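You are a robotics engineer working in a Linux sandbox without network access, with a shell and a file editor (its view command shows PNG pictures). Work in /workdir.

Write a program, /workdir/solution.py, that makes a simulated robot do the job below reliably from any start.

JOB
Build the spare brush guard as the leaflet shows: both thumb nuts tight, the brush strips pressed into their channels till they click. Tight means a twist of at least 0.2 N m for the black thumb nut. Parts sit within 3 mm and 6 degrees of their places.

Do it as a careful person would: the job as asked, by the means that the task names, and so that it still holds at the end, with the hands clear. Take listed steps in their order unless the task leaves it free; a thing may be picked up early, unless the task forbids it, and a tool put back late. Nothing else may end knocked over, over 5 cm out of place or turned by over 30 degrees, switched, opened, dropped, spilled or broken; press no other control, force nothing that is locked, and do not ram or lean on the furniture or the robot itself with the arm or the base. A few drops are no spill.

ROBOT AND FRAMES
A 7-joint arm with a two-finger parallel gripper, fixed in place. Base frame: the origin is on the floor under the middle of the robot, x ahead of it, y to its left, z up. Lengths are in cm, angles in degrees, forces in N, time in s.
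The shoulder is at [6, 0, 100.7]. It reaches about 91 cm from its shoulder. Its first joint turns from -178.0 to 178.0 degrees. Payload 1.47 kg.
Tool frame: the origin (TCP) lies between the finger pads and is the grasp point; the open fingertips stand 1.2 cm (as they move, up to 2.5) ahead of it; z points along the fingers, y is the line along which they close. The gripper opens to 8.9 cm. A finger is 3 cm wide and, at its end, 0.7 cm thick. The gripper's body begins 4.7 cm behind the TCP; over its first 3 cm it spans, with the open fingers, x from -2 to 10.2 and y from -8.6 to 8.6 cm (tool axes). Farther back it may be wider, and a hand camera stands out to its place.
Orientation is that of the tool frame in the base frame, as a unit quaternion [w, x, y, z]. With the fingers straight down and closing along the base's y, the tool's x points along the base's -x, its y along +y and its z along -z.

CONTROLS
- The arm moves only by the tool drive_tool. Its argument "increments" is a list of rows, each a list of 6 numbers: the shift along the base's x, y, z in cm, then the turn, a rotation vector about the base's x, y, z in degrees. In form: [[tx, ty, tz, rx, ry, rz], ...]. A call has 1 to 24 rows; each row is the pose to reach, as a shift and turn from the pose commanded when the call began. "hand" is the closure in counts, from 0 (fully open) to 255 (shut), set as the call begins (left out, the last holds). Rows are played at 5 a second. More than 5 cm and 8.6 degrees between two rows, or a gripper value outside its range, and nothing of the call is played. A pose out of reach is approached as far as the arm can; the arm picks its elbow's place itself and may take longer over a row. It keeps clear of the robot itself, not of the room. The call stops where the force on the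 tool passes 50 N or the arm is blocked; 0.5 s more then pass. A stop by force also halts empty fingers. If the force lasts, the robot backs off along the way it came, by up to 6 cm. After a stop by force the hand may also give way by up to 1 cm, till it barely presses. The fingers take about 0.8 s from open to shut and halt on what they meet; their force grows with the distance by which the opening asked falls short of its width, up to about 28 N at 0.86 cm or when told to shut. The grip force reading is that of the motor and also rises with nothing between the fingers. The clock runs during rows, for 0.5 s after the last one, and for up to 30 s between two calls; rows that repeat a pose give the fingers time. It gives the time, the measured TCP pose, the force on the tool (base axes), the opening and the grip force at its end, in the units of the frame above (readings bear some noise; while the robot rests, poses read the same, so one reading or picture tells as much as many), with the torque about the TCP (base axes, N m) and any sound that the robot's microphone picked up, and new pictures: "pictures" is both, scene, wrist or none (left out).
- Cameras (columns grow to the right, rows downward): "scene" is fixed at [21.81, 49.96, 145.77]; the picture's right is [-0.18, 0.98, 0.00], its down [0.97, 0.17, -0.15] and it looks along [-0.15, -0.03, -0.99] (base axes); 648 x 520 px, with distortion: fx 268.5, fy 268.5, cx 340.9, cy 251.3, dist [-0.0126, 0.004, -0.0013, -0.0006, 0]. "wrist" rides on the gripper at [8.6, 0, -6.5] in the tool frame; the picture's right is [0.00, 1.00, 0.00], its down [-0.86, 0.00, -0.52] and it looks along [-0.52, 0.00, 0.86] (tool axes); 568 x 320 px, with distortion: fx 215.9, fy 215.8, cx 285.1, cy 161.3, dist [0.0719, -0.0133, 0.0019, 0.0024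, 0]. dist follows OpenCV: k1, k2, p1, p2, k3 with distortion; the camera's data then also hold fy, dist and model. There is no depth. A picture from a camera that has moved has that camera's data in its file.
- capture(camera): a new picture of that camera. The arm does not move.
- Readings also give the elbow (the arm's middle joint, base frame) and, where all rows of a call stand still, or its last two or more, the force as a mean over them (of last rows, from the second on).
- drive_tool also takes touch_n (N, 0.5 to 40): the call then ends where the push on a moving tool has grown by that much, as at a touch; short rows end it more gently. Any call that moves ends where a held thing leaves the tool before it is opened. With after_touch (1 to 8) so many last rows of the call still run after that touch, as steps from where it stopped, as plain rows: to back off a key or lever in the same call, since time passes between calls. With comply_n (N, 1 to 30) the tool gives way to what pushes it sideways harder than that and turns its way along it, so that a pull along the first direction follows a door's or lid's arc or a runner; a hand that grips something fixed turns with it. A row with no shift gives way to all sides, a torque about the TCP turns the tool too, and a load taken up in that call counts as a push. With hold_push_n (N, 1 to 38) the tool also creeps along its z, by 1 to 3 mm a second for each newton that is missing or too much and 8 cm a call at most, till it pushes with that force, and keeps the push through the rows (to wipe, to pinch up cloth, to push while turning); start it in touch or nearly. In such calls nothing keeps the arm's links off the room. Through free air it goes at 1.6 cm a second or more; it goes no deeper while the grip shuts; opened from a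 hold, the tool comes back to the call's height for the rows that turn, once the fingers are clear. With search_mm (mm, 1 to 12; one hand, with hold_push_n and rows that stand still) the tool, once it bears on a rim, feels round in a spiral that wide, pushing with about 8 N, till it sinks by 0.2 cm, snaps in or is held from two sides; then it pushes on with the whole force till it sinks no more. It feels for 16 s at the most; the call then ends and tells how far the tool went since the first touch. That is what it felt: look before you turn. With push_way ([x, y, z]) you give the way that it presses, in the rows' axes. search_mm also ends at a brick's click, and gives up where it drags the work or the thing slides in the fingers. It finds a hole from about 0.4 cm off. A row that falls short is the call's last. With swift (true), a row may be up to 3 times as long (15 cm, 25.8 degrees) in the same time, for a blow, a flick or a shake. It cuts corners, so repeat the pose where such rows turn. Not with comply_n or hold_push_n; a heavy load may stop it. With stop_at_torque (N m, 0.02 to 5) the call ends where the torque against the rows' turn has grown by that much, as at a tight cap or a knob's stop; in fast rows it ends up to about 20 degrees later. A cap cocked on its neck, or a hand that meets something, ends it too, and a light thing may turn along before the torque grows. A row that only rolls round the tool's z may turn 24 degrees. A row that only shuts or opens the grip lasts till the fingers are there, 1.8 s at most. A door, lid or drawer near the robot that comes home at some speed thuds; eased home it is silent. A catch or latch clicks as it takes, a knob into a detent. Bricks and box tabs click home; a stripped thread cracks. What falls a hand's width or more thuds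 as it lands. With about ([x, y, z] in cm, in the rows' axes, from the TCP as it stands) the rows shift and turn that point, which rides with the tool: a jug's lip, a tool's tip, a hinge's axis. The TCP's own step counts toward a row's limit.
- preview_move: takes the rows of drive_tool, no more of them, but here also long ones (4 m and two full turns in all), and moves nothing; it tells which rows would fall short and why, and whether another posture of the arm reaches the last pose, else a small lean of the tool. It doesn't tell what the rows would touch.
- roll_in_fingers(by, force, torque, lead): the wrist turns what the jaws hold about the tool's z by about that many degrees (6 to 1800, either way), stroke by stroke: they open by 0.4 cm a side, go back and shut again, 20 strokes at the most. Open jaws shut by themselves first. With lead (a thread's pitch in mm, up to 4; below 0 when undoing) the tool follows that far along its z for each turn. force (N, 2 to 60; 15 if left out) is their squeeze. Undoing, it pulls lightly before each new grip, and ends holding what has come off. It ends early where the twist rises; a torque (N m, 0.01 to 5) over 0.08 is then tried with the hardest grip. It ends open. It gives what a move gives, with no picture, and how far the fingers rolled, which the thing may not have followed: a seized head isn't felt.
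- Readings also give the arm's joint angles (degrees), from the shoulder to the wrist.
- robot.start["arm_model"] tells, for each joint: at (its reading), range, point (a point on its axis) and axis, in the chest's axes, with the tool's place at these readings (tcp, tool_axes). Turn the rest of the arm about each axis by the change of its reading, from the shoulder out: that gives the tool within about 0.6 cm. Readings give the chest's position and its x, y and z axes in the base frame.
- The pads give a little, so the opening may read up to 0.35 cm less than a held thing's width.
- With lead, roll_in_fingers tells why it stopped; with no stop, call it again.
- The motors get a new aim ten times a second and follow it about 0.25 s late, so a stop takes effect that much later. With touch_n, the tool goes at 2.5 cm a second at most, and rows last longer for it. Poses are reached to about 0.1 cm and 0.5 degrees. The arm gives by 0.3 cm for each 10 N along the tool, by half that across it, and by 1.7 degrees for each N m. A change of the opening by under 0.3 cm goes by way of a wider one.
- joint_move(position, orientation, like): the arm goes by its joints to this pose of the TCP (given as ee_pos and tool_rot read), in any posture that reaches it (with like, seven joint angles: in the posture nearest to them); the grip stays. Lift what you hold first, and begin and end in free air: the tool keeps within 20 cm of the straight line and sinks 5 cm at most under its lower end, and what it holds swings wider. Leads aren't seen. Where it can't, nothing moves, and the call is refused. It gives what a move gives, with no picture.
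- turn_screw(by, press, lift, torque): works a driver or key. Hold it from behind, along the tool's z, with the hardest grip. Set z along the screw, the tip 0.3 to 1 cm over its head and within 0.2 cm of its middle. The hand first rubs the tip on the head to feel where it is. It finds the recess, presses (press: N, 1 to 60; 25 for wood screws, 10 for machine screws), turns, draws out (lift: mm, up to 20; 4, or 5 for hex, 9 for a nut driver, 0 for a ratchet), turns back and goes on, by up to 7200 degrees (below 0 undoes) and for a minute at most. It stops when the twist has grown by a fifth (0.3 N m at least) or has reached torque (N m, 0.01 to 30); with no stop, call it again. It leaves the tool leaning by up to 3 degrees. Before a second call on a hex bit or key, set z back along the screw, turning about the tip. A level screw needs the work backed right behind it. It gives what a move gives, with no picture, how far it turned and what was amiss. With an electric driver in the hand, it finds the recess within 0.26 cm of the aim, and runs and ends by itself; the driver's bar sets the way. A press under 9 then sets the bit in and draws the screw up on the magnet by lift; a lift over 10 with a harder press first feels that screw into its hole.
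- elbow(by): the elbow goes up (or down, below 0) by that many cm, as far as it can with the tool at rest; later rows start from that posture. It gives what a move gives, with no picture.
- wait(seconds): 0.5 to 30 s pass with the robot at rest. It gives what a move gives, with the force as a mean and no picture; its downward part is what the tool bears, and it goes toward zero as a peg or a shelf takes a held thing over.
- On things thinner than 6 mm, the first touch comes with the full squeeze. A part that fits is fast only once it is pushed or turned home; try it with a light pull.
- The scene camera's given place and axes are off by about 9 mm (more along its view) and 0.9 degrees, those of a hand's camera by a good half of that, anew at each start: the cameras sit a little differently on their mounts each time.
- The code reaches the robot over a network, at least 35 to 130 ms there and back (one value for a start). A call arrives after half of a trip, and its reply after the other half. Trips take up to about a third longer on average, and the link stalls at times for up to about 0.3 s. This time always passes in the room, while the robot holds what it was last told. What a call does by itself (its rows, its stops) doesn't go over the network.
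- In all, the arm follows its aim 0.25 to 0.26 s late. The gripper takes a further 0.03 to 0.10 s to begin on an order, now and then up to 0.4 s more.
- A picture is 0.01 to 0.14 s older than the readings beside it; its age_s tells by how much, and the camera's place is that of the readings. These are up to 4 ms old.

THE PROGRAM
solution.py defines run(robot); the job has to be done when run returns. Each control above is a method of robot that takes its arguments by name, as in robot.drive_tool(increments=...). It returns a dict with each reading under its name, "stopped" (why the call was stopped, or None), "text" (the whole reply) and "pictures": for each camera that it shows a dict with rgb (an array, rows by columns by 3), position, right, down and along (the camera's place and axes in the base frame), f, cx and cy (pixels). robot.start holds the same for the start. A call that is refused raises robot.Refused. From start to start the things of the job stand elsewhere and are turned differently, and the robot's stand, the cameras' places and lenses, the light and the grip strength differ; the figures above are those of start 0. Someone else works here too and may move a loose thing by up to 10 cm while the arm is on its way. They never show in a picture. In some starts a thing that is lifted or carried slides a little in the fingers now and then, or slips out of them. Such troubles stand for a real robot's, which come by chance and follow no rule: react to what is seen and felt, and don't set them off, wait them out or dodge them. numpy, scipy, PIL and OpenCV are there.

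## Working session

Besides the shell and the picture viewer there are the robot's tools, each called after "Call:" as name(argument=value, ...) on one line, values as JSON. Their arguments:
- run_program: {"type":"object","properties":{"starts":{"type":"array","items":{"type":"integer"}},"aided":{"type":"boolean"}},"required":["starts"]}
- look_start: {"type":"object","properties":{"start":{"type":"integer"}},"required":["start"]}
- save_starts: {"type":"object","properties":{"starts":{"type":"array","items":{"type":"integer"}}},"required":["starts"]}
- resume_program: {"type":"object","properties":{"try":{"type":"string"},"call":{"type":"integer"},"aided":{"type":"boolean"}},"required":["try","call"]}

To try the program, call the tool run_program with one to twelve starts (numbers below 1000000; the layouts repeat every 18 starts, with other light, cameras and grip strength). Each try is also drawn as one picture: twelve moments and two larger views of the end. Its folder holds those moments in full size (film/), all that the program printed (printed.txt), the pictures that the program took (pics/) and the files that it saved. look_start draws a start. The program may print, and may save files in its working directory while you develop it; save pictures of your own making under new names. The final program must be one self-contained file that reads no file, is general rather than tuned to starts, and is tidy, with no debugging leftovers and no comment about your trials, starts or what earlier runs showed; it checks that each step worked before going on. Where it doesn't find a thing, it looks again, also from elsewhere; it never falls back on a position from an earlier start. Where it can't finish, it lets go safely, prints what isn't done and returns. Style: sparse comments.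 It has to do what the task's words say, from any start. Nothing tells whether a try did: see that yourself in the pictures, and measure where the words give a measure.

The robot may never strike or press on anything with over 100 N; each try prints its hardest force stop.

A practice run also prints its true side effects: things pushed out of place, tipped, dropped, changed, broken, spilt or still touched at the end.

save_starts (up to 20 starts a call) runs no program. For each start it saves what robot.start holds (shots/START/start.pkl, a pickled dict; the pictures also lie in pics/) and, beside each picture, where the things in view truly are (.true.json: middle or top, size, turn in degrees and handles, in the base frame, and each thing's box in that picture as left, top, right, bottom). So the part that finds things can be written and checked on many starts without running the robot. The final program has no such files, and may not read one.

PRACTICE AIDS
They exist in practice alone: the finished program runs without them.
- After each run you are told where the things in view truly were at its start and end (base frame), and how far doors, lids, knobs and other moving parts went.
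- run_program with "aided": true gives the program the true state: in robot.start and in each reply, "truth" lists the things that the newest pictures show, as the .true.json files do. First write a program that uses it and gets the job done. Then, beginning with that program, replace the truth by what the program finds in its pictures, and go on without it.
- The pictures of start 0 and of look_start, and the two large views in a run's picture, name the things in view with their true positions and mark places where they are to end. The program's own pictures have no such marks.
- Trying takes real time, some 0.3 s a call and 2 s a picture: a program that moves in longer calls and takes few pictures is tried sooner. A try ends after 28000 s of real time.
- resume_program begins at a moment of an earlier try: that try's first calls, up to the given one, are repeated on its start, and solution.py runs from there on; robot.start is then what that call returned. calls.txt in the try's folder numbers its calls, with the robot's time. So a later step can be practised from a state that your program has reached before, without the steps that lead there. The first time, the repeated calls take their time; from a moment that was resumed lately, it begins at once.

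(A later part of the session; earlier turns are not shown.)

View /workdir/pics/a.png

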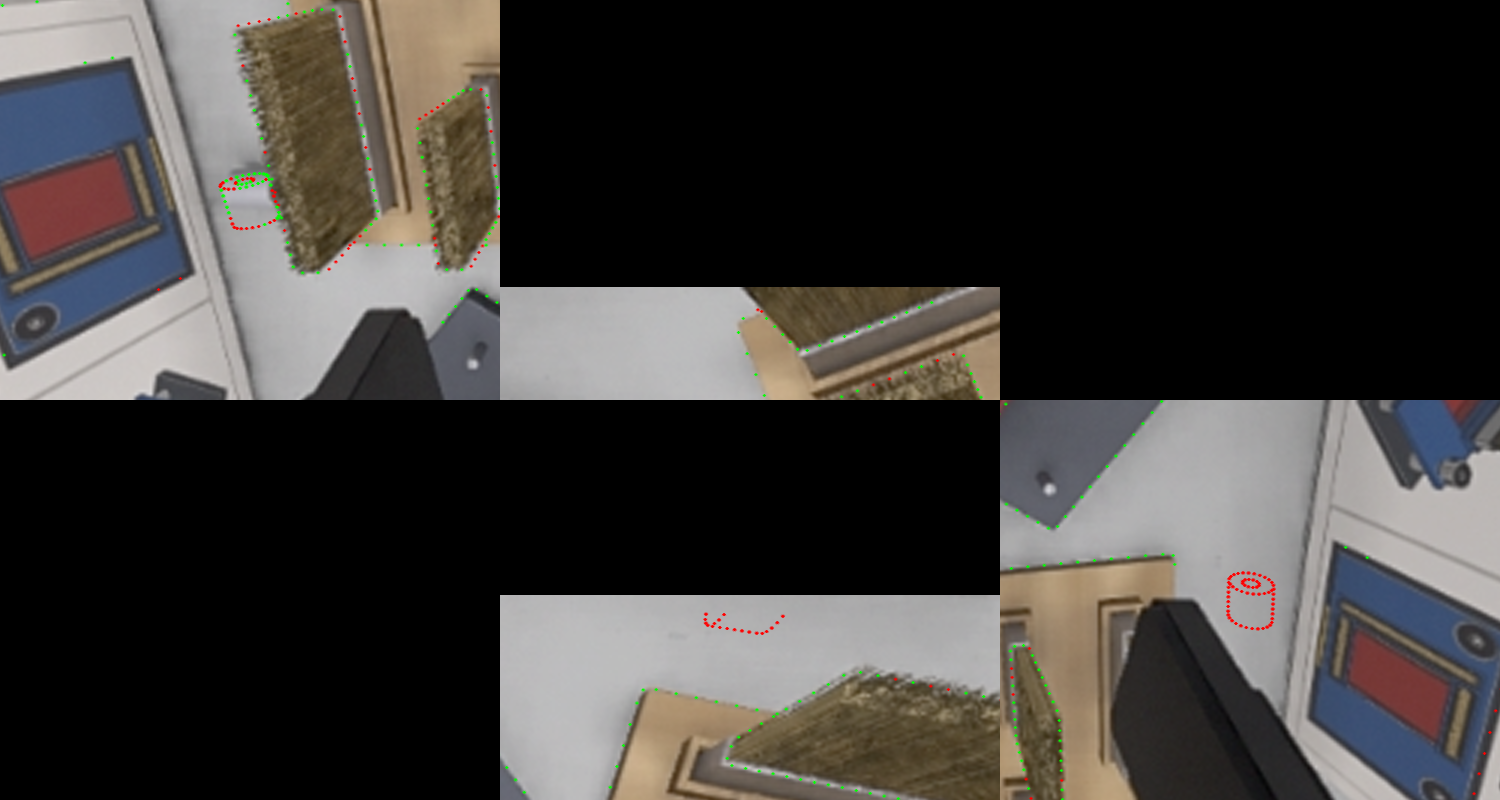

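```bash
cd /workdir && wc -l src/*.py && cat build.sh && cat src/a_geometry.py src/b_parts.py
```

```text
  137 src/a_geometry.py
  204 src/b_parts.py
  104 src/c_hand.py
  184 src/d_vision.py
   92 src/e_finding.py
  106 src/f_arm.py
  179 src/g_bench.py
  133 src/h_scout.py
  199 src/i_builder.py
  103 src/j_job.py
 1441 total
#!/bin/bash
cd /workdir; for f in src/[a-z]_*.py "$@"; do cat $f; printf '\n\n'; done | head -n -2 > solution.py; python -m py_compile solution.py
"""Builds the spare brush guard. Lengths are in cm, angles in degrees, poses are 4x4 matrices."""
import collections
import itertools

import cv2
import numpy as np
from numpy.linalg import inv, norm
from scipy.spatial.transform import Rotation

UP = np.array([0.0, 0.0, 1.0])
SHOULDER = np.array([6.0, 0.0, 100.7])
TABLE = 74.0
TIGHT = 0.2  # N m
THREAD = 2200  # how far a thumb nut turns from where it takes the thread till it is tight
PATIENCE = 8  # setbacks allowed for each part


class Trouble(Exception):
    """A step did not work out; it may be tried again."""


# ---------------------------------------------------------------- geometry

def pose(shift=(0, 0, 0), turn=(0, 0, 0)):
    shift, turn = np.broadcast_arrays(np.asarray(shift, float), np.asarray(turn, float))
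    T = np.zeros(shift.shape[:-1] + (4, 4))
    R = Rotation.from_rotvec(np.radians(turn.reshape(-1, 3))).as_matrix()
    T[..., :3, :3] = R.reshape(shift.shape + (3,))
    T[..., :3, 3] = shift
    T[..., 3, 3] = 1
    return T


def spin(angle):
    return pose(turn=np.multiply.outer(angle, UP))


def raised(T, height):
    return pose(np.multiply.outer(height, UP)) @ T


def at(T):
    return T[..., :3, 3]


def turn_of(T):
    return Rotation.from_matrix(T[..., :3, :3]).as_rotvec(degrees=True)


def nudged(T, shift=(0, 0, 0), turn=(0, 0, 0)):
    """T shifted, and turned about its own origin, along the base's axes."""
    return pose(at(T) + shift, turn) @ pose(-at(T)) @ T


def rotate(T, vectors):
    return vectors @ np.swapaxes(T[..., :3, :3], -1, -2)


def apply(T, points):
    return rotate(T, np.atleast_2d(points)) + at(T)[..., None, :]


def unit(v):
    return v / (norm(v, axis=-1, keepdims=True) + 1e-12)


def dot(a, b):
    return (a * b).sum(-1)


def wrap(angle):
    return (angle + 180) % 360 - 180


def heading(v):
    return np.degrees(np.arctan2(v[..., 1], v[..., 0]))


def grid(*axes):
    return np.stack(np.meshgrid(*axes, indexing="ij"), -1).reshape(-1, len(axes)).astype(float)


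def span(half, step):
    n = int(round(half / step))
    return np.arange(-n, n + 1) * step


def box(x0, x1, y0, y1, z0, z1):
    """A solid: its middle, its half sizes and whether it is round."""
    return [(x0 + x1) / 2, (y0 + y1) / 2, (z0 + z1) / 2, abs(x1 - x0) / 2, abs(y1 - y0) / 2, (z1 - z0) / 2, 0]


def rod(radius, z0, z1, x=0.0, y=0.0):
    return [x, y, (z0 + z1) / 2, radius, radius, (z1 - z0) / 2, 1]


def oblong(half_x, half_y, x=0.0, y=0.0):
    return np.array([(-1, -1), (1, -1), (1, 1), (-1, 1)]) * [half_x, half_y] + [x, y]


def circle(radius, x=0.0, y=0.0, sides=24):
    a = np.arange(sides) * 2 * np.pi / sides
    return radius * np.c_[np.cos(a), np.sin(a)] + [x, y]


def corners(solid):
    outline = circle(solid[3], sides=16) if solid[6] else oblong(*solid[3:5])
    return np.vstack([np.c_[outline, np.full(len(outline), z)] for z in (-solid[5], solid[5])]) + solid[:3]


def skin(solid, step):
    half = np.array(solid[3:6])
    points = grid(*(np.linspace(-h, h, int(np.ceil(2 * h / step)) + 1) for h in half))
    return points[(abs(points) > half - 1e-6).any(1)] + solid[:3]


def hidden(points, eye, solids, grow=0.0):
    """Which points the solids hide from the eye."""
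    ray = (eye - points)[:, None] + 1e-9
    start = points[:, None] - solids[:, :3]
    half = solids[:, 3:6] + grow
    a, b = (-half - start) / ray, (half - start) / ray
    enter, leave = np.minimum(a, b).max(-1), np.maximum(a, b).min(-1)
    enter, leave = np.maximum(enter, 0), np.minimum(leave, 1)
    nearest = np.clip(-dot(start[..., :2], ray[..., :2]) / dot(ray[..., :2], ray[..., :2]), enter, leave)
    within = norm(start[..., :2] + nearest[..., None] * ray[..., :2], axis=-1) < half[:, 0]
    return ((enter < leave) & (within | (solids[:, 6] == 0))).any(1)


def hull_of(points):
    return cv2.convexHull(np.float32(points)[:, :2].copy())[:, 0].astype(float)


def beyond(outline, points):
    """How far the points lie outside a convex outline; below 0 inside it."""
    normals = unit((np.roll(outline, -1, 0) - outline)[:, ::-1] * [1, -1])
    return (points[..., :2] @ normals.T - dot(outline, normals)).max(-1)
# ---------------------------------------------------------------- the things

def edge(a, b, face, other, step=0.5):
    """Rows of: point, direction, and the normals of both faces, each as long as its face is wide."""
    a, b = np.array(a, float), np.array(b, float)
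    n = max(1, round(norm(b - a) / step))
    return [[*a + (b - a) * (i + 0.5) / n, *unit(b - a), *face, *other] for i in range(n)]


def marking(outline, z, step=0.5):
    return [row for a, b in zip(outline, np.roll(outline, -1, 0))
            for row in edge((*a, z), (*b, z), 9 * UP, 9 * UP, step)]


def prism(outline, z0, z1, step=0.5, top=2.0, foot=True):
    rows = []
    sides = np.cross(np.c_[np.roll(outline, -1, 0) - outline, np.zeros(len(outline))], UP)
    for a, b, side, before in zip(outline, np.roll(outline, -1, 0), sides, np.roll(sides, 1, 0)):
        wall = unit(side) * (z1 - z0)
        rows += edge((*a, z1), (*b, z1), top * UP, wall, step)
        if foot:
            rows += edge((*a, z0), (*b, z0), -top * UP, wall, step)
            rows += edge((*a, z0), (*a, z1), 1e-3 * side, 1e-3 * before, step)
    return rows


def bore(radius, z0, z1, x=0.0, y=0.0):
    rim = circle(radius, x, y, 12)
    return marking(rim, z1) + [row[:6] + [0, 0, -9] * 2 for row in marking(rim, z0)]


def fingertip(gap):
    """How far the fingertips stand ahead of the TCP."""
    return np.sqrt(5.5 ** 2 - (gap / 2 - 0.9) ** 2) - 3.0


def grip(cost, width, point, depth, pitch=0.0, aside=0.0, turn=(0, 0, 0)):
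    """A way to hold a part: the point lies depth behind the fingertips and aside of their middle."""
    return cost, width, pose(point, turn) @ pose(turn=(0, 180 + pitch, 0)) @ pose((-aside, 0, depth - fingertip(width)))


class Kind:
    """One sort of thing. Its frame has the origin under its middle and z up, as it is built in.

    It is sought by its mark (colour, middle, area) and told by its edges and its swatch (colour, points).
    alike are the turns about z that change nothing, tumbles the other ways in which it may lie."""

    def __init__(self, name, solids, edges, number=1, mark=None, swatch=None, alike=(0,), tumbles=(), grips=()):
        self.name, self.number, self.swatch, self.loose = name, number, swatch, bool(grips)
        self.solids, self.edges = np.array(solids, float), np.array(edges, float)
        self.hull = np.vstack([corners(s) for s in self.solids])
        self.middle = (self.hull.min(0) + self.hull.max(0)) / 2
        self.radius = norm(self.hull - self.middle, axis=1).max()
        self.colour, self.mark, self.mark_area = mark or (None, self.middle, 0)
        self.alike = spin(np.array(alike, float))
        self.round = len(alike) > 4
        self.rests = [np.eye(4)]
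        for turn in tumbles:
            T = pose(turn=turn) @ pose(-self.middle)
            self.rests.append(raised(T, -apply(T, self.hull)[:, 2].min()))
        if grips:
            self.skin = np.vstack([corners(s) if s[6] else skin(s, 1.0) for s in self.solids])
            self.grip_costs, self.widths, self.grips = map(np.array, zip(*grips))


class Thing:
    def __init__(self, kind, T):
        self.kind, self.pose = kind, T
        self.seat, self.turned = None, 0.0

    @property
    def middle(self):
        return apply(self.pose, self.kind.middle)[0]

    @property
    def heights(self):
        z = apply(self.pose, self.kind.hull)[:, 2]
        return z.min(), z.max()


STUDS = [(-6.8, 4.0), (6.8, 4.0)]
PINS = [(-6.8, -4.0), (6.8, -4.0)]
CHANNELS = [(3.35, 0.84, 0.0, 4.09), (3.35, 0.84, 0.0, -4.09), (0.84, 4.93, -3.89, 0.0)]
POCKETS = [(3.5, 0.97, -5.5, 2.5), (3.5, 0.97, 5.5, 2.5), (5.1, 0.97, -4.0, 7.8)]
KNURL = 2.47
ALL_ROUND = range(0, 360, 15)


def fence(sx, sy):
    outline = np.array([(1.62, 4.56), (2.96, 4.56), (2.96, 1.62), (3.14, 1.62), (3.14, 4.74), (1.62, 4.74)])
    return prism((outline * [sx, sy])[::int(sx * sy)], 1.2, 1.64, 0.9, 1e-3)


def bevelled(half_x, half_y, bevel):
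    ends = np.stack([oblong(half_x, half_y - bevel), oblong(half_x - bevel, half_y)], 1)
    return np.vstack([pair[::(-1) ** i] for i, pair in enumerate(ends)])


def round_grips(width, length, height, depths):
    upright = [grip(abs(pitch) / 8 + 8 * (depths[0] - depth) ** 2 + 5 * abs(aside),
                    width, (0, 0, height), depth - abs(pitch) / 60, pitch, aside)
               for pitch, depth, aside in grid((0, -10, 10, -20, 20), depths, (0, -0.9, 0.9))]
    slanted = [grip(8 - 8 * depth + 2 * abs(aside), width, (0, 0, height), depth, side * pitch, aside)
               for pitch, side, aside, depth in grid(range(30, 151, 15), (-1, 1), (-0.8, 0, 0.8), (0, 0.2, 0.45))]
    by_ends = [grip(12 - 8 * depth + 2 * abs(aside), length, (0, 0, length / 2), depth, 0, aside, (90, 0, 0))
               for aside, depth in grid((-1.1, 0, 1.1), (-0.1, 0.5))]
    return upright + slanted + by_ends


def wall_grips(width, point, depth, yaws, cost=0.0):
    return [grip(cost + abs(pitch) / 3, width, point, depth - abs(pitch) / 40, pitch, turn=yaw * UP)
            for yaw in yaws for pitch in (0, -12, 12)]


def strip_grips(half):
    """By the sides; and, to raise a fallen strip, with the fingers' corners from foot to tips or by the ends."""
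    grips = wall_grips(1.0, (0, 0, 2), 0.9, [0]) + wall_grips(1.0, (0, 0, 3.5), 0.9, [0], 6)
    for side, pitch in grid((-1, 1), (30, 45, 60)):
        grips.append(grip(12, 1.0, (0, 0, 2.5), 0, side * pitch))
        grips += [grip(12, 6.55, (0, 0, 3.28), 0.22, side * pitch, -1.25 * side, (way, 0, 0)) for way in (-90, 90)]
        if half < 3.5:
            grips.append(grip(12, 2 * half, (0, 0, 2.5), 0.22, side * pitch, 1.25 * side, (0, 0, 90)))
    return grips


def strip_kind(name, number, half):
    bristles = np.array(prism(oblong(half - 0.08, 0.42), 2.0, 6.5, 0.5, 1e-3))
    bristles[:, :2] *= 1 + np.outer(bristles[:, 2] - 2, (0.022 / half, 0.073))
    return Kind(
        name, [box(-half, half, -0.5, 0.5, 0, 2), box(0.06 - half, half - 0.06, -0.44, 0.44, 2, 6.55)], bristles,
        number, ("bristle", (0, 0, 4.3), 7 * half), ("bristle", grid(span(half - 0.6, 0.4), [0], (3.2, 4, 5, 5.8))),
        alike=(0, 180), tumbles=[(90, 0, 0), (0, 90, 0)], grips=strip_grips(half))


def leaflet_edges():
    face = pose(turn=(75, 0, 0))
    lines = [((-21, 0.5), (21, 0.5)), ((-21, 0.5), (-21, 22)), ((21, 0.5), (21, 22))]
    drawing = oblong(5.1, 3.3, 13.5, 5.0)
    lines += zip(drawing, np.roll(drawing, -1, 0))
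    return [row for a, b in lines
            for row in edge(*apply(face, [(*a, 0), (*b, 0)]), 9 * face[:3, 2], 9 * face[:3, 2], 1.0)]


LEAFLET = Kind(
    "leaflet", [box(-21, 21, 0.268 * z, 12, z, z + 1) for z in range(30)], leaflet_edges(),
    mark=("red", (13.5, 1.27, 4.73), 14), swatch=("blue", grid((9.2, 9.7, 16.3, 17, 17.7), [0.9], (3, 3.5, 4, 4.5))))
WALL = Kind("wall behind the leaflet", [box(-90, 90, 12, 60, 0, 90)], [])
BOARD = Kind(
    "board", [box(-11, 11, -10.5, 10.5, 0, 0.55)] + [box(x - a, x + a, y - b, y + b, 0.6, 1.2) for a, b, x, y in POCKETS],
    prism(oblong(11.03, 10.53), 0.15, 0.51, 0.8, 1e-3), mark=("wood", (0, -1, 0.6), 380))
PLATE = Kind(
    "foot plate", [box(-9, 9, -6, 6, 0.29, 1.16)] + [rod(0.3, 1.2, 5.2, *p) for p in STUDS]
    + [rod(0.3, 1.2, 2.6, *p) for p in PINS]
    + [box(sx * x, sx * 3.14, sy * y, sy * 4.74, 1.2, 1.64)
       for sx, sy in oblong(1, 1) for x, y in ((1.62, 4.56), (2.96, 1.62))],
    prism(oblong(9, 6), 0.29, 1.14, 0.6, 1e-3) + marking(oblong(3, 0.3, 0, -5.5), 1.22)
    + [row for sx, sy in oblong(1, 1) for row in fence(sx, sy)],
    mark=("yellow", (0, -5.5, 1.2), 4.5))
PAN = Kind(
    "catch pan", [box(-2.7, 2.7, -4.3, 4.3, 0.1, 0.2)]
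    + [box(-2.55, 2.55, s * 4.1, s * 4.39, 0.15, 1.56) for s in (-1, 1)]
    + [box(s * 2.5, s * 2.8, -4.15, 4.15, 0.15, 1.56) for s in (-1, 1)],
    prism(bevelled(2.8, 4.39, 0.27), 0.17, 1.52, 0.5, 1e-3),
    mark=("red", (0, 0, 0.8), 52), alike=(0, 180), grips=wall_grips(5.6, (0, 0, 1.6), 0.92, [90]))
CARRIER = Kind(
    "brush carrier", [box(s * 3.01, s * 8.19, -5.4, 5.4, 0, 0.6) for s in (-1, 1)]
    + [box(-3.05, 3.05, s * 3.25, s * 5.4, 0, 0.6) for s in (-1, 1)]
    + [box(x - a, x + a, y - b, y + b, 0.6, 1.4) for a, b, x, y in CHANNELS],
    prism(oblong(8.19, 5.4), 0, 0.6, 0.6) + [row for p in STUDS for row in bore(0.356, 0, 0.6, *p)]
    + [row for z, face in ((0, -UP), (0.6, UP)) for row in edge((3.01, -3, z), (3.01, 3, z), face, (-0.6, 0, 0))]
    + [row for channel in CHANNELS for row in prism(oblong(*channel), 0.6, 1.4, 0.8, 0.3, False)],
    mark=("blue", (0, 0, 0.4), 150),
    grips=wall_grips(1.7, (0, 4.09, 1.4), 0.62, [0, 180]) + wall_grips(1.7, (0, -4.09, 1.4), 0.62, [0, 180], 3)
    + wall_grips(1.7, (-3.89, 0, 1.4), 0.62, [-90, 90], 2))
SLEEVE = Kind(
    "spacer sleeve", [rod(0.9, 0, 2)], prism(circle(0.885), 0.02, 1.98, 0.3) + bore(0.345, 0.03, 1.97), 4,
    swatch=("metal", grid((-0.4, 0.4), (-0.4, 0.4), (0.6, 1.0, 1.4))),
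    alike=ALL_ROUND, tumbles=[(90, 0, 0)], grips=round_grips(1.8, 2.0, 1.0, (0.6, 0.25, -0.3)))
NUT = Kind(
    "thumb nut", [rod(1.25, 0.7, 1.66), rod(0.72, 0, 0.7)],
    prism(circle(1.255, sides=32), 0.71, 1.61, 0.3) + prism(circle(0.74, sides=16), 0, 0.7, 0.3) + bore(0.31, 0, 1.7), 2,
    swatch=("black", grid((-0.5, 0.5), (-0.5, 0.5), (0.9, 1.2, 1.5))),
    alike=ALL_ROUND, tumbles=[(180, 0, 0), (90, 0, 0), (52, 0, 0)], grips=round_grips(KNURL, 1.68, 1.2, (0.65, 0.3)))
SHORT_STRIP = strip_kind("short brush strip", 2, 2.93)
LONG_STRIP = strip_kind("long brush strip", 1, 4.55)
STRIPS = (SHORT_STRIP, SHORT_STRIP, LONG_STRIP)
KINDS = (LEAFLET, PLATE, BOARD, CARRIER, PAN, LONG_STRIP, SHORT_STRIP, SLEEVE, NUT)


class Seat:
    """A part's place on the foot plate. It meets its guides entry above it, and is let go at most loose above it."""

    def __init__(self, kind, place, entry, loose=0.0, yaw=0.0):
        self.kind, self.pose, self.entry, self.loose = kind, pose(place, yaw * UP), entry, loose


SEATS = [
    Seat(PAN, (0, 0, 1.2), 0.5),
    *(Seat(SLEEVE, (*p, 1.2), 4.0) for p in STUDS),
    *(Seat(SLEEVE, (*p, 1.2), 1.4) for p in PINS),
    Seat(CARRIER, (0, 0, 3.2), 2.0),
    *(Seat(NUT, (*p, 3.8), 1.4, loose=0.55) for p in STUDS),
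    Seat(LONG_STRIP, (*CHANNELS[2][2:], 3.8), 0.8, yaw=90),
    *(Seat(SHORT_STRIP, (*channel[2:], 3.8), 0.8) for channel in CHANNELS[:2])]
```

```bash
cd /workdir && cat src/c_hand.py src/d_vision.py
```

```text
# ---------------------------------------------------------------- the arm's shape and reach

DOWN = pose(turn=(180, 0, 0))
CAMERA = np.array([[0, -0.8563, -0.5165, 8.6], [1, 0, 0, 0], [0, -0.5165, 0.8563, -6.5], [0, 0, 0, 1]])


def finger_solids(gap, shut=None):
    """Both fingers with their knuckles, swept from the opening gap to the opening shut."""
    shut = gap if shut is None else shut
    tip, inner, outer = fingertip(shut), shut / 2, gap / 2
    widths = [outer + w for w in (0.75, 1.25, 1.8, 2.5, 3.2)] + [6.2 + 0.27 * gap]
    levels = [tip - d for d in (0, 1.7, 4.0, 4.6, 5.3, 5.85)] + [-9]
    return [box(-1.5, 1.5, side * inner, side * y, z0, z1)
            for y, z1, z0 in zip(widths, levels, levels[1:]) for side in (-1, 1)]


BODY = np.vstack([skin(s, 1.4) for s in (
    box(-2.2, 2.2, -4.7, 4.7, -7.7, -4.5), box(-4.3, 4.3, -5.5, 5.5, -14, -7.4), box(-6, -4, -2, 2, -13.5, -9.2),
    box(7, 10.8, -2.5, 2.5, -10, -4.9), box(4, 9, -2, 2, -14, -9), box(-5, 5, -7, 7, -17, -14))])


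def hand_points(gap, shut=None):
    return np.vstack([skin(s, 0.75 if i < 4 else 1.1) for i, s in enumerate(finger_solids(gap, shut))] + [BODY])


def to_coords(T):
    """Place, lean (a level rotation vector) and yaw, the yaw counted on from the arm's heading."""
    z = T[..., :3, 2]
    lean = unit(np.cross(z, UP)) * np.degrees(np.arccos(np.clip(-z[..., 2:], -1, 1)))
    out = heading(at(T) - SHOULDER)
    yaw = out + wrap(heading((pose(turn=-lean) @ T)[..., :3, 0]) - out)
    return np.concatenate([at(T), lean[..., :2], yaw[..., None]], -1)


def from_coords(q):
    return pose(q[..., :3], q[..., 3:] * [1, 1, 0]) @ spin(q[..., 5]) @ DOWN


def posture(tools):
    """How awkward each pose is with the elbow up (inf: out of reach), and points under the wrist and forearm."""
    x, z = tools[:, :3, 0], tools[:, :3, 2]
    flange = at(tools) - 24.7 * z - SHOULDER
    side = np.zeros_like(z)
    for _ in range(5):
        wrist = flange - 7.6 * side
        far, out = norm(wrist, axis=1), unit(wrist * [1, 1, 0])
        slope = np.arcsin(wrist[:, 2] / far) - np.arccos(np.clip((far ** 2 + 346) / (70.2 * far), -1, 1)) - 0.2225
        forearm = out * np.cos(slope)[:, None] + UP * np.sin(slope)[:, None]
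        usual = unit(np.cross(z, np.cross(UP, out)))
        across = forearm - dot(forearm, z)[:, None] * z
        bend = dot(across, usual)
        side = unit(across + np.maximum(0.25 - bend, 0)[:, None] * usual)
    twist = np.maximum(np.degrees(np.arccos(np.clip(dot(side, x), -1, 1))),
                       abs(to_coords(tools)[:, 5] - heading(at(tools) - SHOULDER)))
    strain = (twist / 120) ** 4 + np.maximum(far - 61.5, 0) ** 2 / 4 + 6 * np.maximum(0.25 - bend, 0)
    fine = (far < 64.4) & (far > 20) & (norm(wrist[:, :2], axis=1) > 14) & (twist < 166)
    axis = np.stack([flange + 5 * z, flange - 4 * z] + [wrist - k * forearm for k in (0, 7, 14)], 1) + SHOULDER
    under = 6.5 * unit(grid((-1, 0, 1), (-1, 0, 1), (-1, -0.01)))
    return np.where(fine, strain, np.inf), (axis[:, :, None] + under).reshape(len(tools), -1, 3)


class Relief:
    """The height of whatever stands on the table, every outline widened by a margin."""
    ORIGIN, SCALE, CELLS = np.array([-30.0, -30.0]), 8, 1100

    def __init__(self, things, margin):
        self.map = np.full((self.CELLS, self.CELLS), TABLE, np.float32)
        solids = [apply(t.pose, corners(s)) for t in things for s in t.kind.solids]
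        for points in sorted(solids, key=lambda p: p[:, 2].max()):
            outline = cv2.convexHull(np.int32(np.round((points[:, :2] - self.ORIGIN) * self.SCALE * 16)))
            top = float(points[:, 2].max())
            cv2.fillConvexPoly(self.map, outline, top, shift=4)
            cv2.polylines(self.map, [outline], True, top, max(1, round(2 * margin * self.SCALE)), shift=4)

    def ground(self):
        """Leaves only what is broad enough to lie on."""
        self.map = cv2.morphologyEx(self.map, cv2.MORPH_OPEN, np.ones((9, 9)))
        return self

    def height(self, points):
        cell = ((points[..., :2] - self.ORIGIN) * self.SCALE + 0.5).astype(np.int32).clip(0, self.CELLS - 1)
        return self.map[cell[..., 1], cell[..., 0]]

    def overlap(self, points):
        """By how much each set of points must rise to be clear."""
        return (self.height(points) - points[..., 2]).max(-1)


def holds(kind, T, reliefs, grips, widths):
    """For each way round and each grip on a part at T: the cost, the tool's pose, the lift that the fingers need."""
    variants = kind.alike
    if kind is SLEEVE:
        variants = np.vstack([variants, variants @ pose((0, 0, 2), (180, 0, 0))])
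    tools = (T @ variants[:, None] @ grips).reshape(-1, 4, 4)
    cost, limbs = posture(tools)
    cost += 10 * abs(tools[:, 2, 1])
    cost[(tools[:, 2, 2] > -0.42) | (abs(tools[:, 2, 1]) > 0.35)] = np.inf
    lift = np.zeros(len(tools))
    points = {width: hand_points(width + 1.0, width) for width in set(widths)}
    for i in np.flatnonzero(np.isfinite(cost)):
        hand = np.vstack([apply(tools[i], points[widths[i % len(widths)]]), limbs[i]])
        lift[i] = max(0.0, reliefs[0].overlap(hand) + 0.15)
        cost[i] += sum(weight * (relief.overlap(hand) > lift[i]) for relief, weight in zip(reliefs[1:], (6, 2, 0.7)))
    return [a.reshape(len(variants), -1, *a.shape[1:]) for a in (cost, tools, lift)]
# ---------------------------------------------------------------- seeing

# hue and its tolerance, range of saturation, range of brightness relative to the picture
COLOURS = {"red": (3, 13, 0.42, 1, 0.2, 9), "blue": (218, 14, 0.36, 1, 0.25, 9), "yellow": (47, 8, 0.48, 1, 0.6, 9),
           "wood": (33, 8, 0.3, 1, 0.6, 9), "bristle": (40, 12, 0.35, 1, 0.07, 0.62),
           "metal": (0, 181, 0, 0.36, 0.25, 9), "black": (0, 181, 0, 0.42, 0, 0.75)}


def sample(image, pixels, how=cv2.INTER_LINEAR):
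    n = pixels.size // 2
    maps = np.zeros((n // 128 + 1, 128, 2), np.float32)
    maps.reshape(-1, 2)[:n] = pixels.reshape(-1, 2)
    values = cv2.remap(image, maps, None, how).reshape(-1, *image.shape[2:])
    return values[:n].reshape(pixels.shape[:-1] + image.shape[2:])


def doubled(ways):
    """Directions with their angle doubled, so that opposite ones are the same."""
    return np.c_[ways[:, 0] ** 2 - ways[:, 1] ** 2, 2 * ways.prod(1)]


def blur(image, sigma):
    return cv2.GaussianBlur(image, (0, 0), sigma)


def gradient_products(image):
    dx, dy = (cv2.Sobel(image, cv2.CV_32F, *order, scale=1 / 8) for order in ((1, 0), (0, 1)))
    return (dx * dx).mean(2), (dy * dy).mean(2), (dx * dy).mean(2)


class View:
    """A picture of the wrist camera. mount, shared by all views, corrects the camera's given place."""

    def __init__(self, picture, gap, mount):
        self.rgb = np.float32(picture["rgb"])
        self.focal = np.array([picture["f"], picture.get("fy", picture["f"])])
        self.centre = np.array([picture["cx"], picture["cy"]])
        self.distortion = picture.get("dist", np.zeros(5))
        u, _, v = np.linalg.svd(np.c_[picture["right"], picture["down"], picture["along"]])
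        self.given = pose(picture["position"])
        self.given[:3, :3] = u @ v
        self.tool = self.given @ inv(CAMERA)
        self.mount, self.gap = mount, gap
        xx, yy, xy = gradient_products(blur(self.rgb, 0.7))
        self.grain = float(np.sqrt(np.median(xx + yy)))
        self.ridges = np.dstack([xx - yy, 2 * xy]) / (xx + yy + 3 + 4 * self.grain ** 2)[..., None]
        self.mask_hand(0.7 if np.allclose(mount, np.eye(4)) else 0.1)

    def mask_hand(self, margin):
        self.clear = np.zeros(self.rgb.shape[:2], np.uint8)
        self.clear[5:-5, 5:-5] = 1
        for solid in finger_solids(self.gap)[:-2]:
            pixels = self.project(apply(self.tool, corners(np.add(solid, [0, 0, 0, margin, margin, margin, 0]))))
            cv2.fillConvexPoly(self.clear, cv2.convexHull(np.int32(pixels)), 0)

    @property
    def camera(self):
        return self.given @ self.mount

    def project(self, points):
        camera = self.camera
        local = (points - at(camera)) @ camera[:3, :3]
        flat = local[..., :2] / np.maximum(local[..., 2:], 0.4 * norm(local[..., :2], axis=-1, keepdims=True))
        x, y = flat[..., 0], flat[..., 1]
        k1, k2, p1, p2, k3 = self.distortion
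        r = x * x + y * y
        gain = 1 + r * (k1 + r * (k2 + r * k3))
        return self.centre + self.focal * np.stack(
            [x * gain + 2 * p1 * x * y + p2 * (r + 2 * x * x), y * gain + p1 * (r + 2 * y * y) + 2 * p2 * x * y], -1)

    def shows(self, points, blockers=()):
        eye = at(self.camera)
        seen = sample(self.clear, self.project(points), cv2.INTER_NEAREST) > 0
        for thing in blockers:
            back = inv(thing.pose)
            seen &= ~hidden(apply(back, points), apply(back, eye)[0], thing.kind.solids, -0.03)
        return seen

    def in_line(self, point, radius, things):
        """The things that might hide something near the point."""
        ray = at(self.camera) - point
        return [t for t in things if t.kind not in (LEAFLET, WALL) and norm(
            t.middle - point - ray * np.clip((t.middle - point) @ ray / (ray @ ray), 0, 1)) < radius + t.kind.radius]

    def edges(self, kind, T, blockers=()):
        """The visible edge points of a thing at T, their pixels, normals there, and pixels per shift."""
        eye = apply(inv(T), at(self.camera))[0]
        rays = eye - kind.edges[:, :3]
        one, other = (self.focal[0] * dot(rays, kind.edges[:, i:i + 3]) / dot(rays, rays) for i in (6, 9))
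        rows = kind.edges[(one * other < 0) | (np.minimum(one, other) > 3)]
        rows = rows[~hidden(rows[:, :3], eye, kind.solids, -0.06)]
        if len(rows):
            rows = rows[self.shows(apply(T, rows[:, :3]), blockers)]
        points = apply(T, rows[:, :3])
        pixels = self.project(points[:, None] + 0.01 * np.eye(4, 3, -1))
        slopes = (pixels[:, 1:] - pixels[:, :1]) / 0.01
        along = unit(np.einsum("ni,nij->nj", rotate(T, rows[:, 3:6]), slopes))
        return points, pixels[:, 0], along[:, ::-1] * [-1, 1], slopes

    def evidence(self, kind, T, shifts, blockers=()):
        """For each shift of a thing at T, how much the picture's edges speak for it."""
        points, pixels, normals, slopes = self.edges(kind, T, blockers)
        if not len(points):
            return np.zeros(len(shifts))
        ridges = sample(self.ridges, pixels[:, None] + shifts @ slopes)
        return np.einsum("nsj,nj->s", ridges, doubled(normals)) - 0.3 * len(points)

    def nearest_edges(self, pixels, normals, reach):
        """How far along its normal each pixel is from an edge that runs the same way; nan if there is none."""
        steps = span(reach + 1.5, 0.5)
        line = pixels[:, None] + normals[:, None] * steps[:, None]
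        along = 0.9 * (normals[:, ::-1] * [-1, 1])[:, None]
        left, right = (sample(self.rgb, line + side * along, cv2.INTER_CUBIC) for side in (-1, 1))
        profile = (left + right) / 2
        across = norm(profile[:, 3:] - profile[:, :-3], axis=2) / 2.6
        skew = norm((left - right)[:, 2:-3] + (left - right)[:, 3:-2], axis=2) / 6.2
        before, peak, after = across[:, :-2], across[:, 1:-1], across[:, 2:]
        places = steps[2:-3] + 0.25 + 0.25 * (before - after) / np.minimum(before - 2 * peak + after, -1e-6)
        valid = (peak >= before) & (peak > after) & (peak > 1.2 + 2 * self.grain) & (peak > 1.5 * skew)
        best = (valid * np.sqrt(peak) / (1 + (places / reach) ** 2)).argmax(1)[:, None]
        return np.take_along_axis(np.where(valid, places, np.nan), best, 1)[:, 0]

    def colour(self, name):
        hue, saturation, value = cv2.split(cv2.cvtColor(blur(self.rgb, 0.8), cv2.COLOR_RGB2HSV))
        middle, width, palest, fullest, darkest, brightest = COLOURS[name]
        value = value / np.percentile(value, 85)
        return np.float32((abs(wrap(hue - middle)) < width) & (palest <= saturation) & (saturation <= fullest)
                          & (darkest <= value) & (value <= brightest))

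    def roundness(self, points):
        """How much the picture looks like the outline of a small lump round each point."""
        rays = unit(points - at(self.camera))
        across = unit(np.cross(rays, self.camera[:3, 1]))
        centres = self.project(points)
        axes = np.stack([self.project(points + a) - centres for a in (across, np.cross(rays, across))], 1)
        ridges, total = blur(self.ridges, 1.0), 0
        for way in circle(1, sides=12):
            arms = way @ axes
            total += np.max([dot(sample(ridges, centres + r * arms), doubled(unit(arms))) for r in (0.9, 1.1, 1.3)], 0)
        return total / 12


def freedom(level=0.0, height=0.0, tilt=0.0, yaw=0.0):
    """How far a thing may be from its estimate: columns of shifts and turns along the base's axes."""
    return np.diag([level, level, height, tilt, tilt, yaw]).astype(float)


def fit(things, views, freedoms, others=(), reaches=(3, 2, 1.5, 1.5), calibrate=False):
    """Moves the things, and perhaps the camera's mount, till their edges match the pictures.

    Gives for each thing the share of its visible edge points that match, and their number."""
    n = 6 * len(things)
    moved = np.zeros(n + 6)
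    blockers = [[v.in_line(t.middle, t.kind.radius, [o for o in others if o is not t]) for v in views] for t in things]
    for reach in reaches:
        rows, misses, owners, counts = [np.zeros((0, n + 6))], [[]], [[]], np.zeros(len(things))
        for (i, thing), (k, view) in itertools.product(enumerate(things), enumerate(views)):
            points, pixels, normals, slopes = view.edges(thing.kind, thing.pose, blockers[i][k])
            if not len(points):
                continue
            miss = view.nearest_edges(pixels, normals, reach)
            pull = np.einsum("nij,nj->ni", slopes, normals)
            row = np.zeros((len(points), n + 6))
            row[:, 6 * i:6 * i + 6] = np.c_[pull, np.radians(np.cross(points - at(thing.pose), pull))] @ freedoms[i]
            if calibrate:
                axes = view.camera[:3, :3]
                row[:, n:] = -np.c_[pull @ axes, np.radians(np.cross(points - at(view.camera), pull)) @ axes]
            found = np.isfinite(miss)
            rows.append(row[found])
            misses.append(miss[found])
            owners.append(np.full(found.sum(), i))
            counts[i] += len(points)
        rows, misses, owners = np.vstack(rows), np.concatenate(misses), np.concatenate(owners)
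        step = np.zeros(n + 6)
        for scale in (1, 0.5, 0.3, 0.3):
            weighted = rows.T / (1 + ((misses - rows @ step) / (scale * reach)) ** 2)
            step = np.linalg.solve(weighted @ rows + np.eye(n + 6), weighted @ misses - moved)
        moved += step
        for i, thing in enumerate(things):
            thing.pose = nudged(thing.pose, *np.split(freedoms[i] @ step[6 * i:6 * i + 6], 2))
        if calibrate:
            views[0].mount[:] = views[0].mount @ pose(*np.split(step[n:], 2))
    hits = np.bincount(owners[abs(misses - rows @ step) < 0.9].astype(int), minlength=len(things))
    return hits / np.maximum(counts, 1), counts
```

```bash
cd /workdir && cat src/e_finding.py src/f_arm.py
```

```text
# ---------------------------------------------------------------- finding things

WIDE = (8, 6, 4, 3, 2, 1.5)


def patches(kind, views):
    """Places where the pictures show the kind's colour, those of the right size first."""
    axis = np.arange(-25, 100, 0.3)
    found = []
    for view, rest in itertools.product(views, kind.rests):
        points = grid(axis, axis, [TABLE + apply(rest, kind.mark)[0, 2]]).reshape(len(axis), -1, 3)
        mask = sample(view.colour(kind.colour) * view.clear, view.project(points)) > 0.5
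        _, _, stats, centres = cv2.connectedComponentsWithStats(np.uint8(mask))
        found += zip(abs(np.log(0.09 * stats[1:, 4] / kind.mark_area)), axis[0] + 0.3 * centres[1:, ::-1])
    return thinned([place for misfit, place in sorted(found, key=lambda f: f[0]) if misfit < 1.3], 0.8 + kind.radius / 8)


def lumps(views, things, area):
    """Places where something small and roundish may lie, the likeliest first."""
    low, high = area.min(0), area.max(0)
    points = grid(np.arange(low[0], high[0], 0.3), np.arange(low[1], high[1], 0.3), [0])
    points[:, 2] = Relief(things, 0).ground().height(points) + 1
    points = points[(points[:, 2] < TABLE + 5.8) & (beyond(area, points) < 0)]
    total, weight = np.zeros((2, len(points)))
    for view in views:
        seen = view.shows(points, [t for t in things if t.kind in STRIPS])
        total[seen] += view.roundness(points[seen])
        weight += seen
    score = total / (weight + 0.7)
    return thinned(points[np.argsort(-score)[:min(3000, (score > 0.17).sum())], :2], 1.4)


def thinned(places, apart):
    kept = []
    for place in places:
        if not kept or norm(kept - place, axis=1).min() > apart:
            kept.append(place)
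    return kept


def best_views(views, point, things, number):
    useful = [v for v in views if v.shows(point + grid((-0.7, 0.7), (-0.7, 0.7), [0.5]), v.in_line(point, 1, things)).any()]
    return sorted(useful, key=lambda v: norm(at(v.camera) - point))[:number]


def colour_share(thing, views, things):
    colour, points = thing.kind.swatch
    points, others = apply(thing.pose, points), [t for t in things if t is not thing]
    seen = [v.project(points[v.shows(points, v.in_line(points.mean(0), 5, others))]) for v in views]
    hits = np.concatenate([sample(v.colour(colour), pixels) for v, pixels in zip(views, seen)])
    return hits.sum() / (len(hits) + 2)


def likeness(thing, views, things, leeway, reaches=(3, 2, 1.5, 1.5)):
    """Fits the thing to the pictures and tells how well they show it, from 0 to 1."""
    (share,), (count,) = fit([thing], views, [leeway], things, reaches)
    if thing.kind.swatch:
        share = min(share, 1.3 * colour_share(thing, views, things))
    return share * count / (count + 3)


def recognise(kinds, place, ground, views, things):
    """The thing that best explains what the pictures show at a place, its likeness and the weight of evidence."""
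    views = best_views(views, np.r_[place, ground + kinds[0].mark[2]], things, 4)
    guesses = []
    for kind in kinds:
        reach = span(min(0.6 + kind.radius / 5, 3.5), 0.15 if kind.round else 0.25)
        shifts = grid(reach, reach, [0])
        blockers = [v.in_line(np.r_[place, ground + 1], kind.radius, things) for v in views]
        for rest in kind.rests:
            upright = kind.round and abs(rest[2, 2]) > 0.99
            for yaw in np.arange(0, 360, 360 if upright else np.clip(40 / kind.radius, 3, 22.5)):
                T = spin(yaw) @ rest
                T = pose(np.r_[place - apply(T, kind.mark)[0, :2], ground]) @ T
                score = sum((v.evidence(kind, T, shifts, b) for v, b in zip(views, blockers)), np.zeros(len(shifts)))
                guesses.append((score.max(), Thing(kind, pose(shifts[score.argmax()]) @ T)))
    guesses.sort(key=lambda guess: -guess[0])
    reaches = (3, 2, 1.5, 1.5) if kinds[0].round else WIDE
    found = [(thing, likeness(thing, views, things, freedom(0.5, yaw=8), reaches), weight) for weight, thing in guesses[:4]]
    return max(found, key=lambda f: f[1])


def in_pockets(board):
    return [Thing(kind, board.pose @ pose((*pocket[2:], 0.6))) for kind, pocket in zip(STRIPS, POCKETS)]


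def turned_right(board, views, things):
    """The board is nearly square; the strips in its pockets tell which way round it lies."""
    def merit(guess):
        outline = likeness(guess, views, things, freedom(0.5, yaw=2), WIDE)
        return outline + sum(colour_share(strip, views, things) for strip in in_pockets(guess))
    return max((Thing(BOARD, board.pose @ spin(angle)) for angle in (0, 90, 180, 270)), key=merit)
# ---------------------------------------------------------------- moving

class Arm:
    """The robot's controls, in terms of poses."""

    def __init__(self, robot):
        self.robot = robot
        self.clicks = 0
        self.read(robot.start)
        self.aim = self.tool

    def read(self, reply):
        w, x, y, z = reply["tool_rot"]
        self.reply = reply
        self.tool = pose(reply["ee_pos"], Rotation.from_quat([x, y, z, w]).as_rotvec(degrees=True))
        self.gap = reply["finger_gap"]
        self.joints = reply["joint angles"]
        self.clicks += any(sound in str(reply.get("heard")) for sound in ("snap", "click"))

    def drive(self, poses, gap=None, picture=False, **options):
        """Plays the poses as rows and tells why they were stopped, or None."""
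        poses = np.reshape(poses, (-1, 4, 4))
        if gap is not None:
            options["hand"] = int(np.clip(round(255 * (1 - gap / 8.89)), 0, 255))
        for first in range(0, len(poses), 24):
            part = poses[first:first + 24]
            rows = np.c_[at(part) - at(self.aim), turn_of(part @ inv(self.aim))]
            if picture and first + 24 >= len(poses):
                options["pictures"] = "wrist"
            try:
                self.read(self.robot.drive_tool(increments=np.round(rows, 4).tolist(), **options))
            except self.robot.Refused as refusal:
                raise Trouble(f"a move was refused: {refusal}") from refusal
            stopped = self.reply["stopped"] or ("out of reach" if "out of reach" in self.reply["text"] else None)
            yielded = "hold_push_n" in options or "comply_n" in options
            self.aim = self.tool if stopped or yielded else part[-1]
            if stopped:
                return stopped
        return None

    def line(self, goal, step, start=None, turn=8.0):
        """Evenly spaced poses up to the goal."""
        start = self.aim if start is None else start
        shift, rotation = at(goal) - at(start), turn_of(goal @ inv(start))
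        n = max(1, int(np.ceil(max(norm(shift) / step, norm(rotation) / turn) - 1e-6)))
        share = np.arange(1, n + 1)[:, None] / n
        return nudged(start, share * shift, share * rotation)

    def rise(self, height, step=1.0, **options):
        return self.drive(self.line(raised(self.aim, height), step), **options)

    def roll(self, angle, step, **options):
        angles = np.linspace(0, angle, int(abs(angle) / step) + 2)[1:]
        return self.drive(self.aim @ spin(angles), **options)

    def descend(self, goal, gap=None):
        """Comes down to the goal from straight above it; tells what stopped it, or None."""
        above = raised(goal, 2.0)
        return self.drive(np.vstack([self.line(above, 0.5), self.line(goal, 0.3, above)]), gap, touch_n=4)

    def feel_in(self, push):
        """Feels for the hole under the held part and pushes it in; the closing touch takes the load off."""
        if not self.drive([self.aim] * 3, hold_push_n=push, search_mm=4, push_way=[0, 0, -1]):
            self.rise(-0.5, 0.1, touch_n=2)

    def follow(self, path, step, **options):
        """Follows a path given in coordinates, gently at both ends."""
        moves = np.diff(path, axis=0)
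        effort = np.maximum(norm(moves[:, :3], axis=1) / step, (norm(moves[:, 3:5], axis=1) + abs(moves[:, 5])) / 8.4)
        clock = np.r_[0, np.cumsum(effort + 1e-9)]
        pace = np.r_[0.5, np.ones(max(0, int(np.ceil(clock[-1] - 1.3)))), 0.55, 0.2, 0.05]
        times = np.cumsum(pace) / pace.sum() * clock[-1] if clock[-1] > 0.05 else clock[-1:]
        return self.drive(from_coords(np.stack([np.interp(times, clock, c) for c in path.T], 1)), **options)

    def forward(self, joints):
        """The tool's pose for rows of joint angles."""
        model, chest = self.robot.start["arm_model"], self.robot.start["chest position"]
        T = pose(chest)
        for point, axis, angle in zip(model["point"], model["axis"], (joints - np.array(model["at"])).T):
            T = T @ pose(point, np.outer(angle, axis)) @ pose(np.negative(point))
        end = pose(model["tcp"])
        end[:3, :3] = np.transpose(model["tool_axes"])
        return T @ end

    def joints_for(self, goal):
        """Joint angles that reach the goal with the elbow up."""
        out = heading(at(goal) - SHOULDER)
        rest = np.array([out, 15, 0, 115, 0, 50, out - to_coords(goal)[5]])
        freedom = np.array([1, 1, 0.1, 1, 0.5, 1, 1])
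        joints = rest.copy()
        for _ in range(30):
            T = self.forward(joints + np.vstack([np.zeros(7), np.diag(freedom)]))
            jacobian = np.c_[at(T[1:]) - at(T[0]), turn_of(T[1:] @ inv(T[0]))].T
            error = np.r_[at(goal) - at(T[0]), turn_of(goal @ inv(T[0]))]
            pull = 0.3 * (rest - joints) / freedom
            step = pull + np.linalg.pinv(jacobian) @ (error - jacobian @ pull)
            joints += freedom * step / max(1, abs(step).max() / 20)
        return joints

    def swing(self, goal, joints):
        x, y, z, w = Rotation.from_matrix(goal[:3, :3]).as_quat().tolist()
        try:
            self.read(self.robot.joint_move(position=at(goal).tolist(), orientation=[w, x, y, z], like=joints.tolist()))
        except self.robot.Refused:
            return
        self.aim = self.tool if self.reply["stopped"] else goal
```

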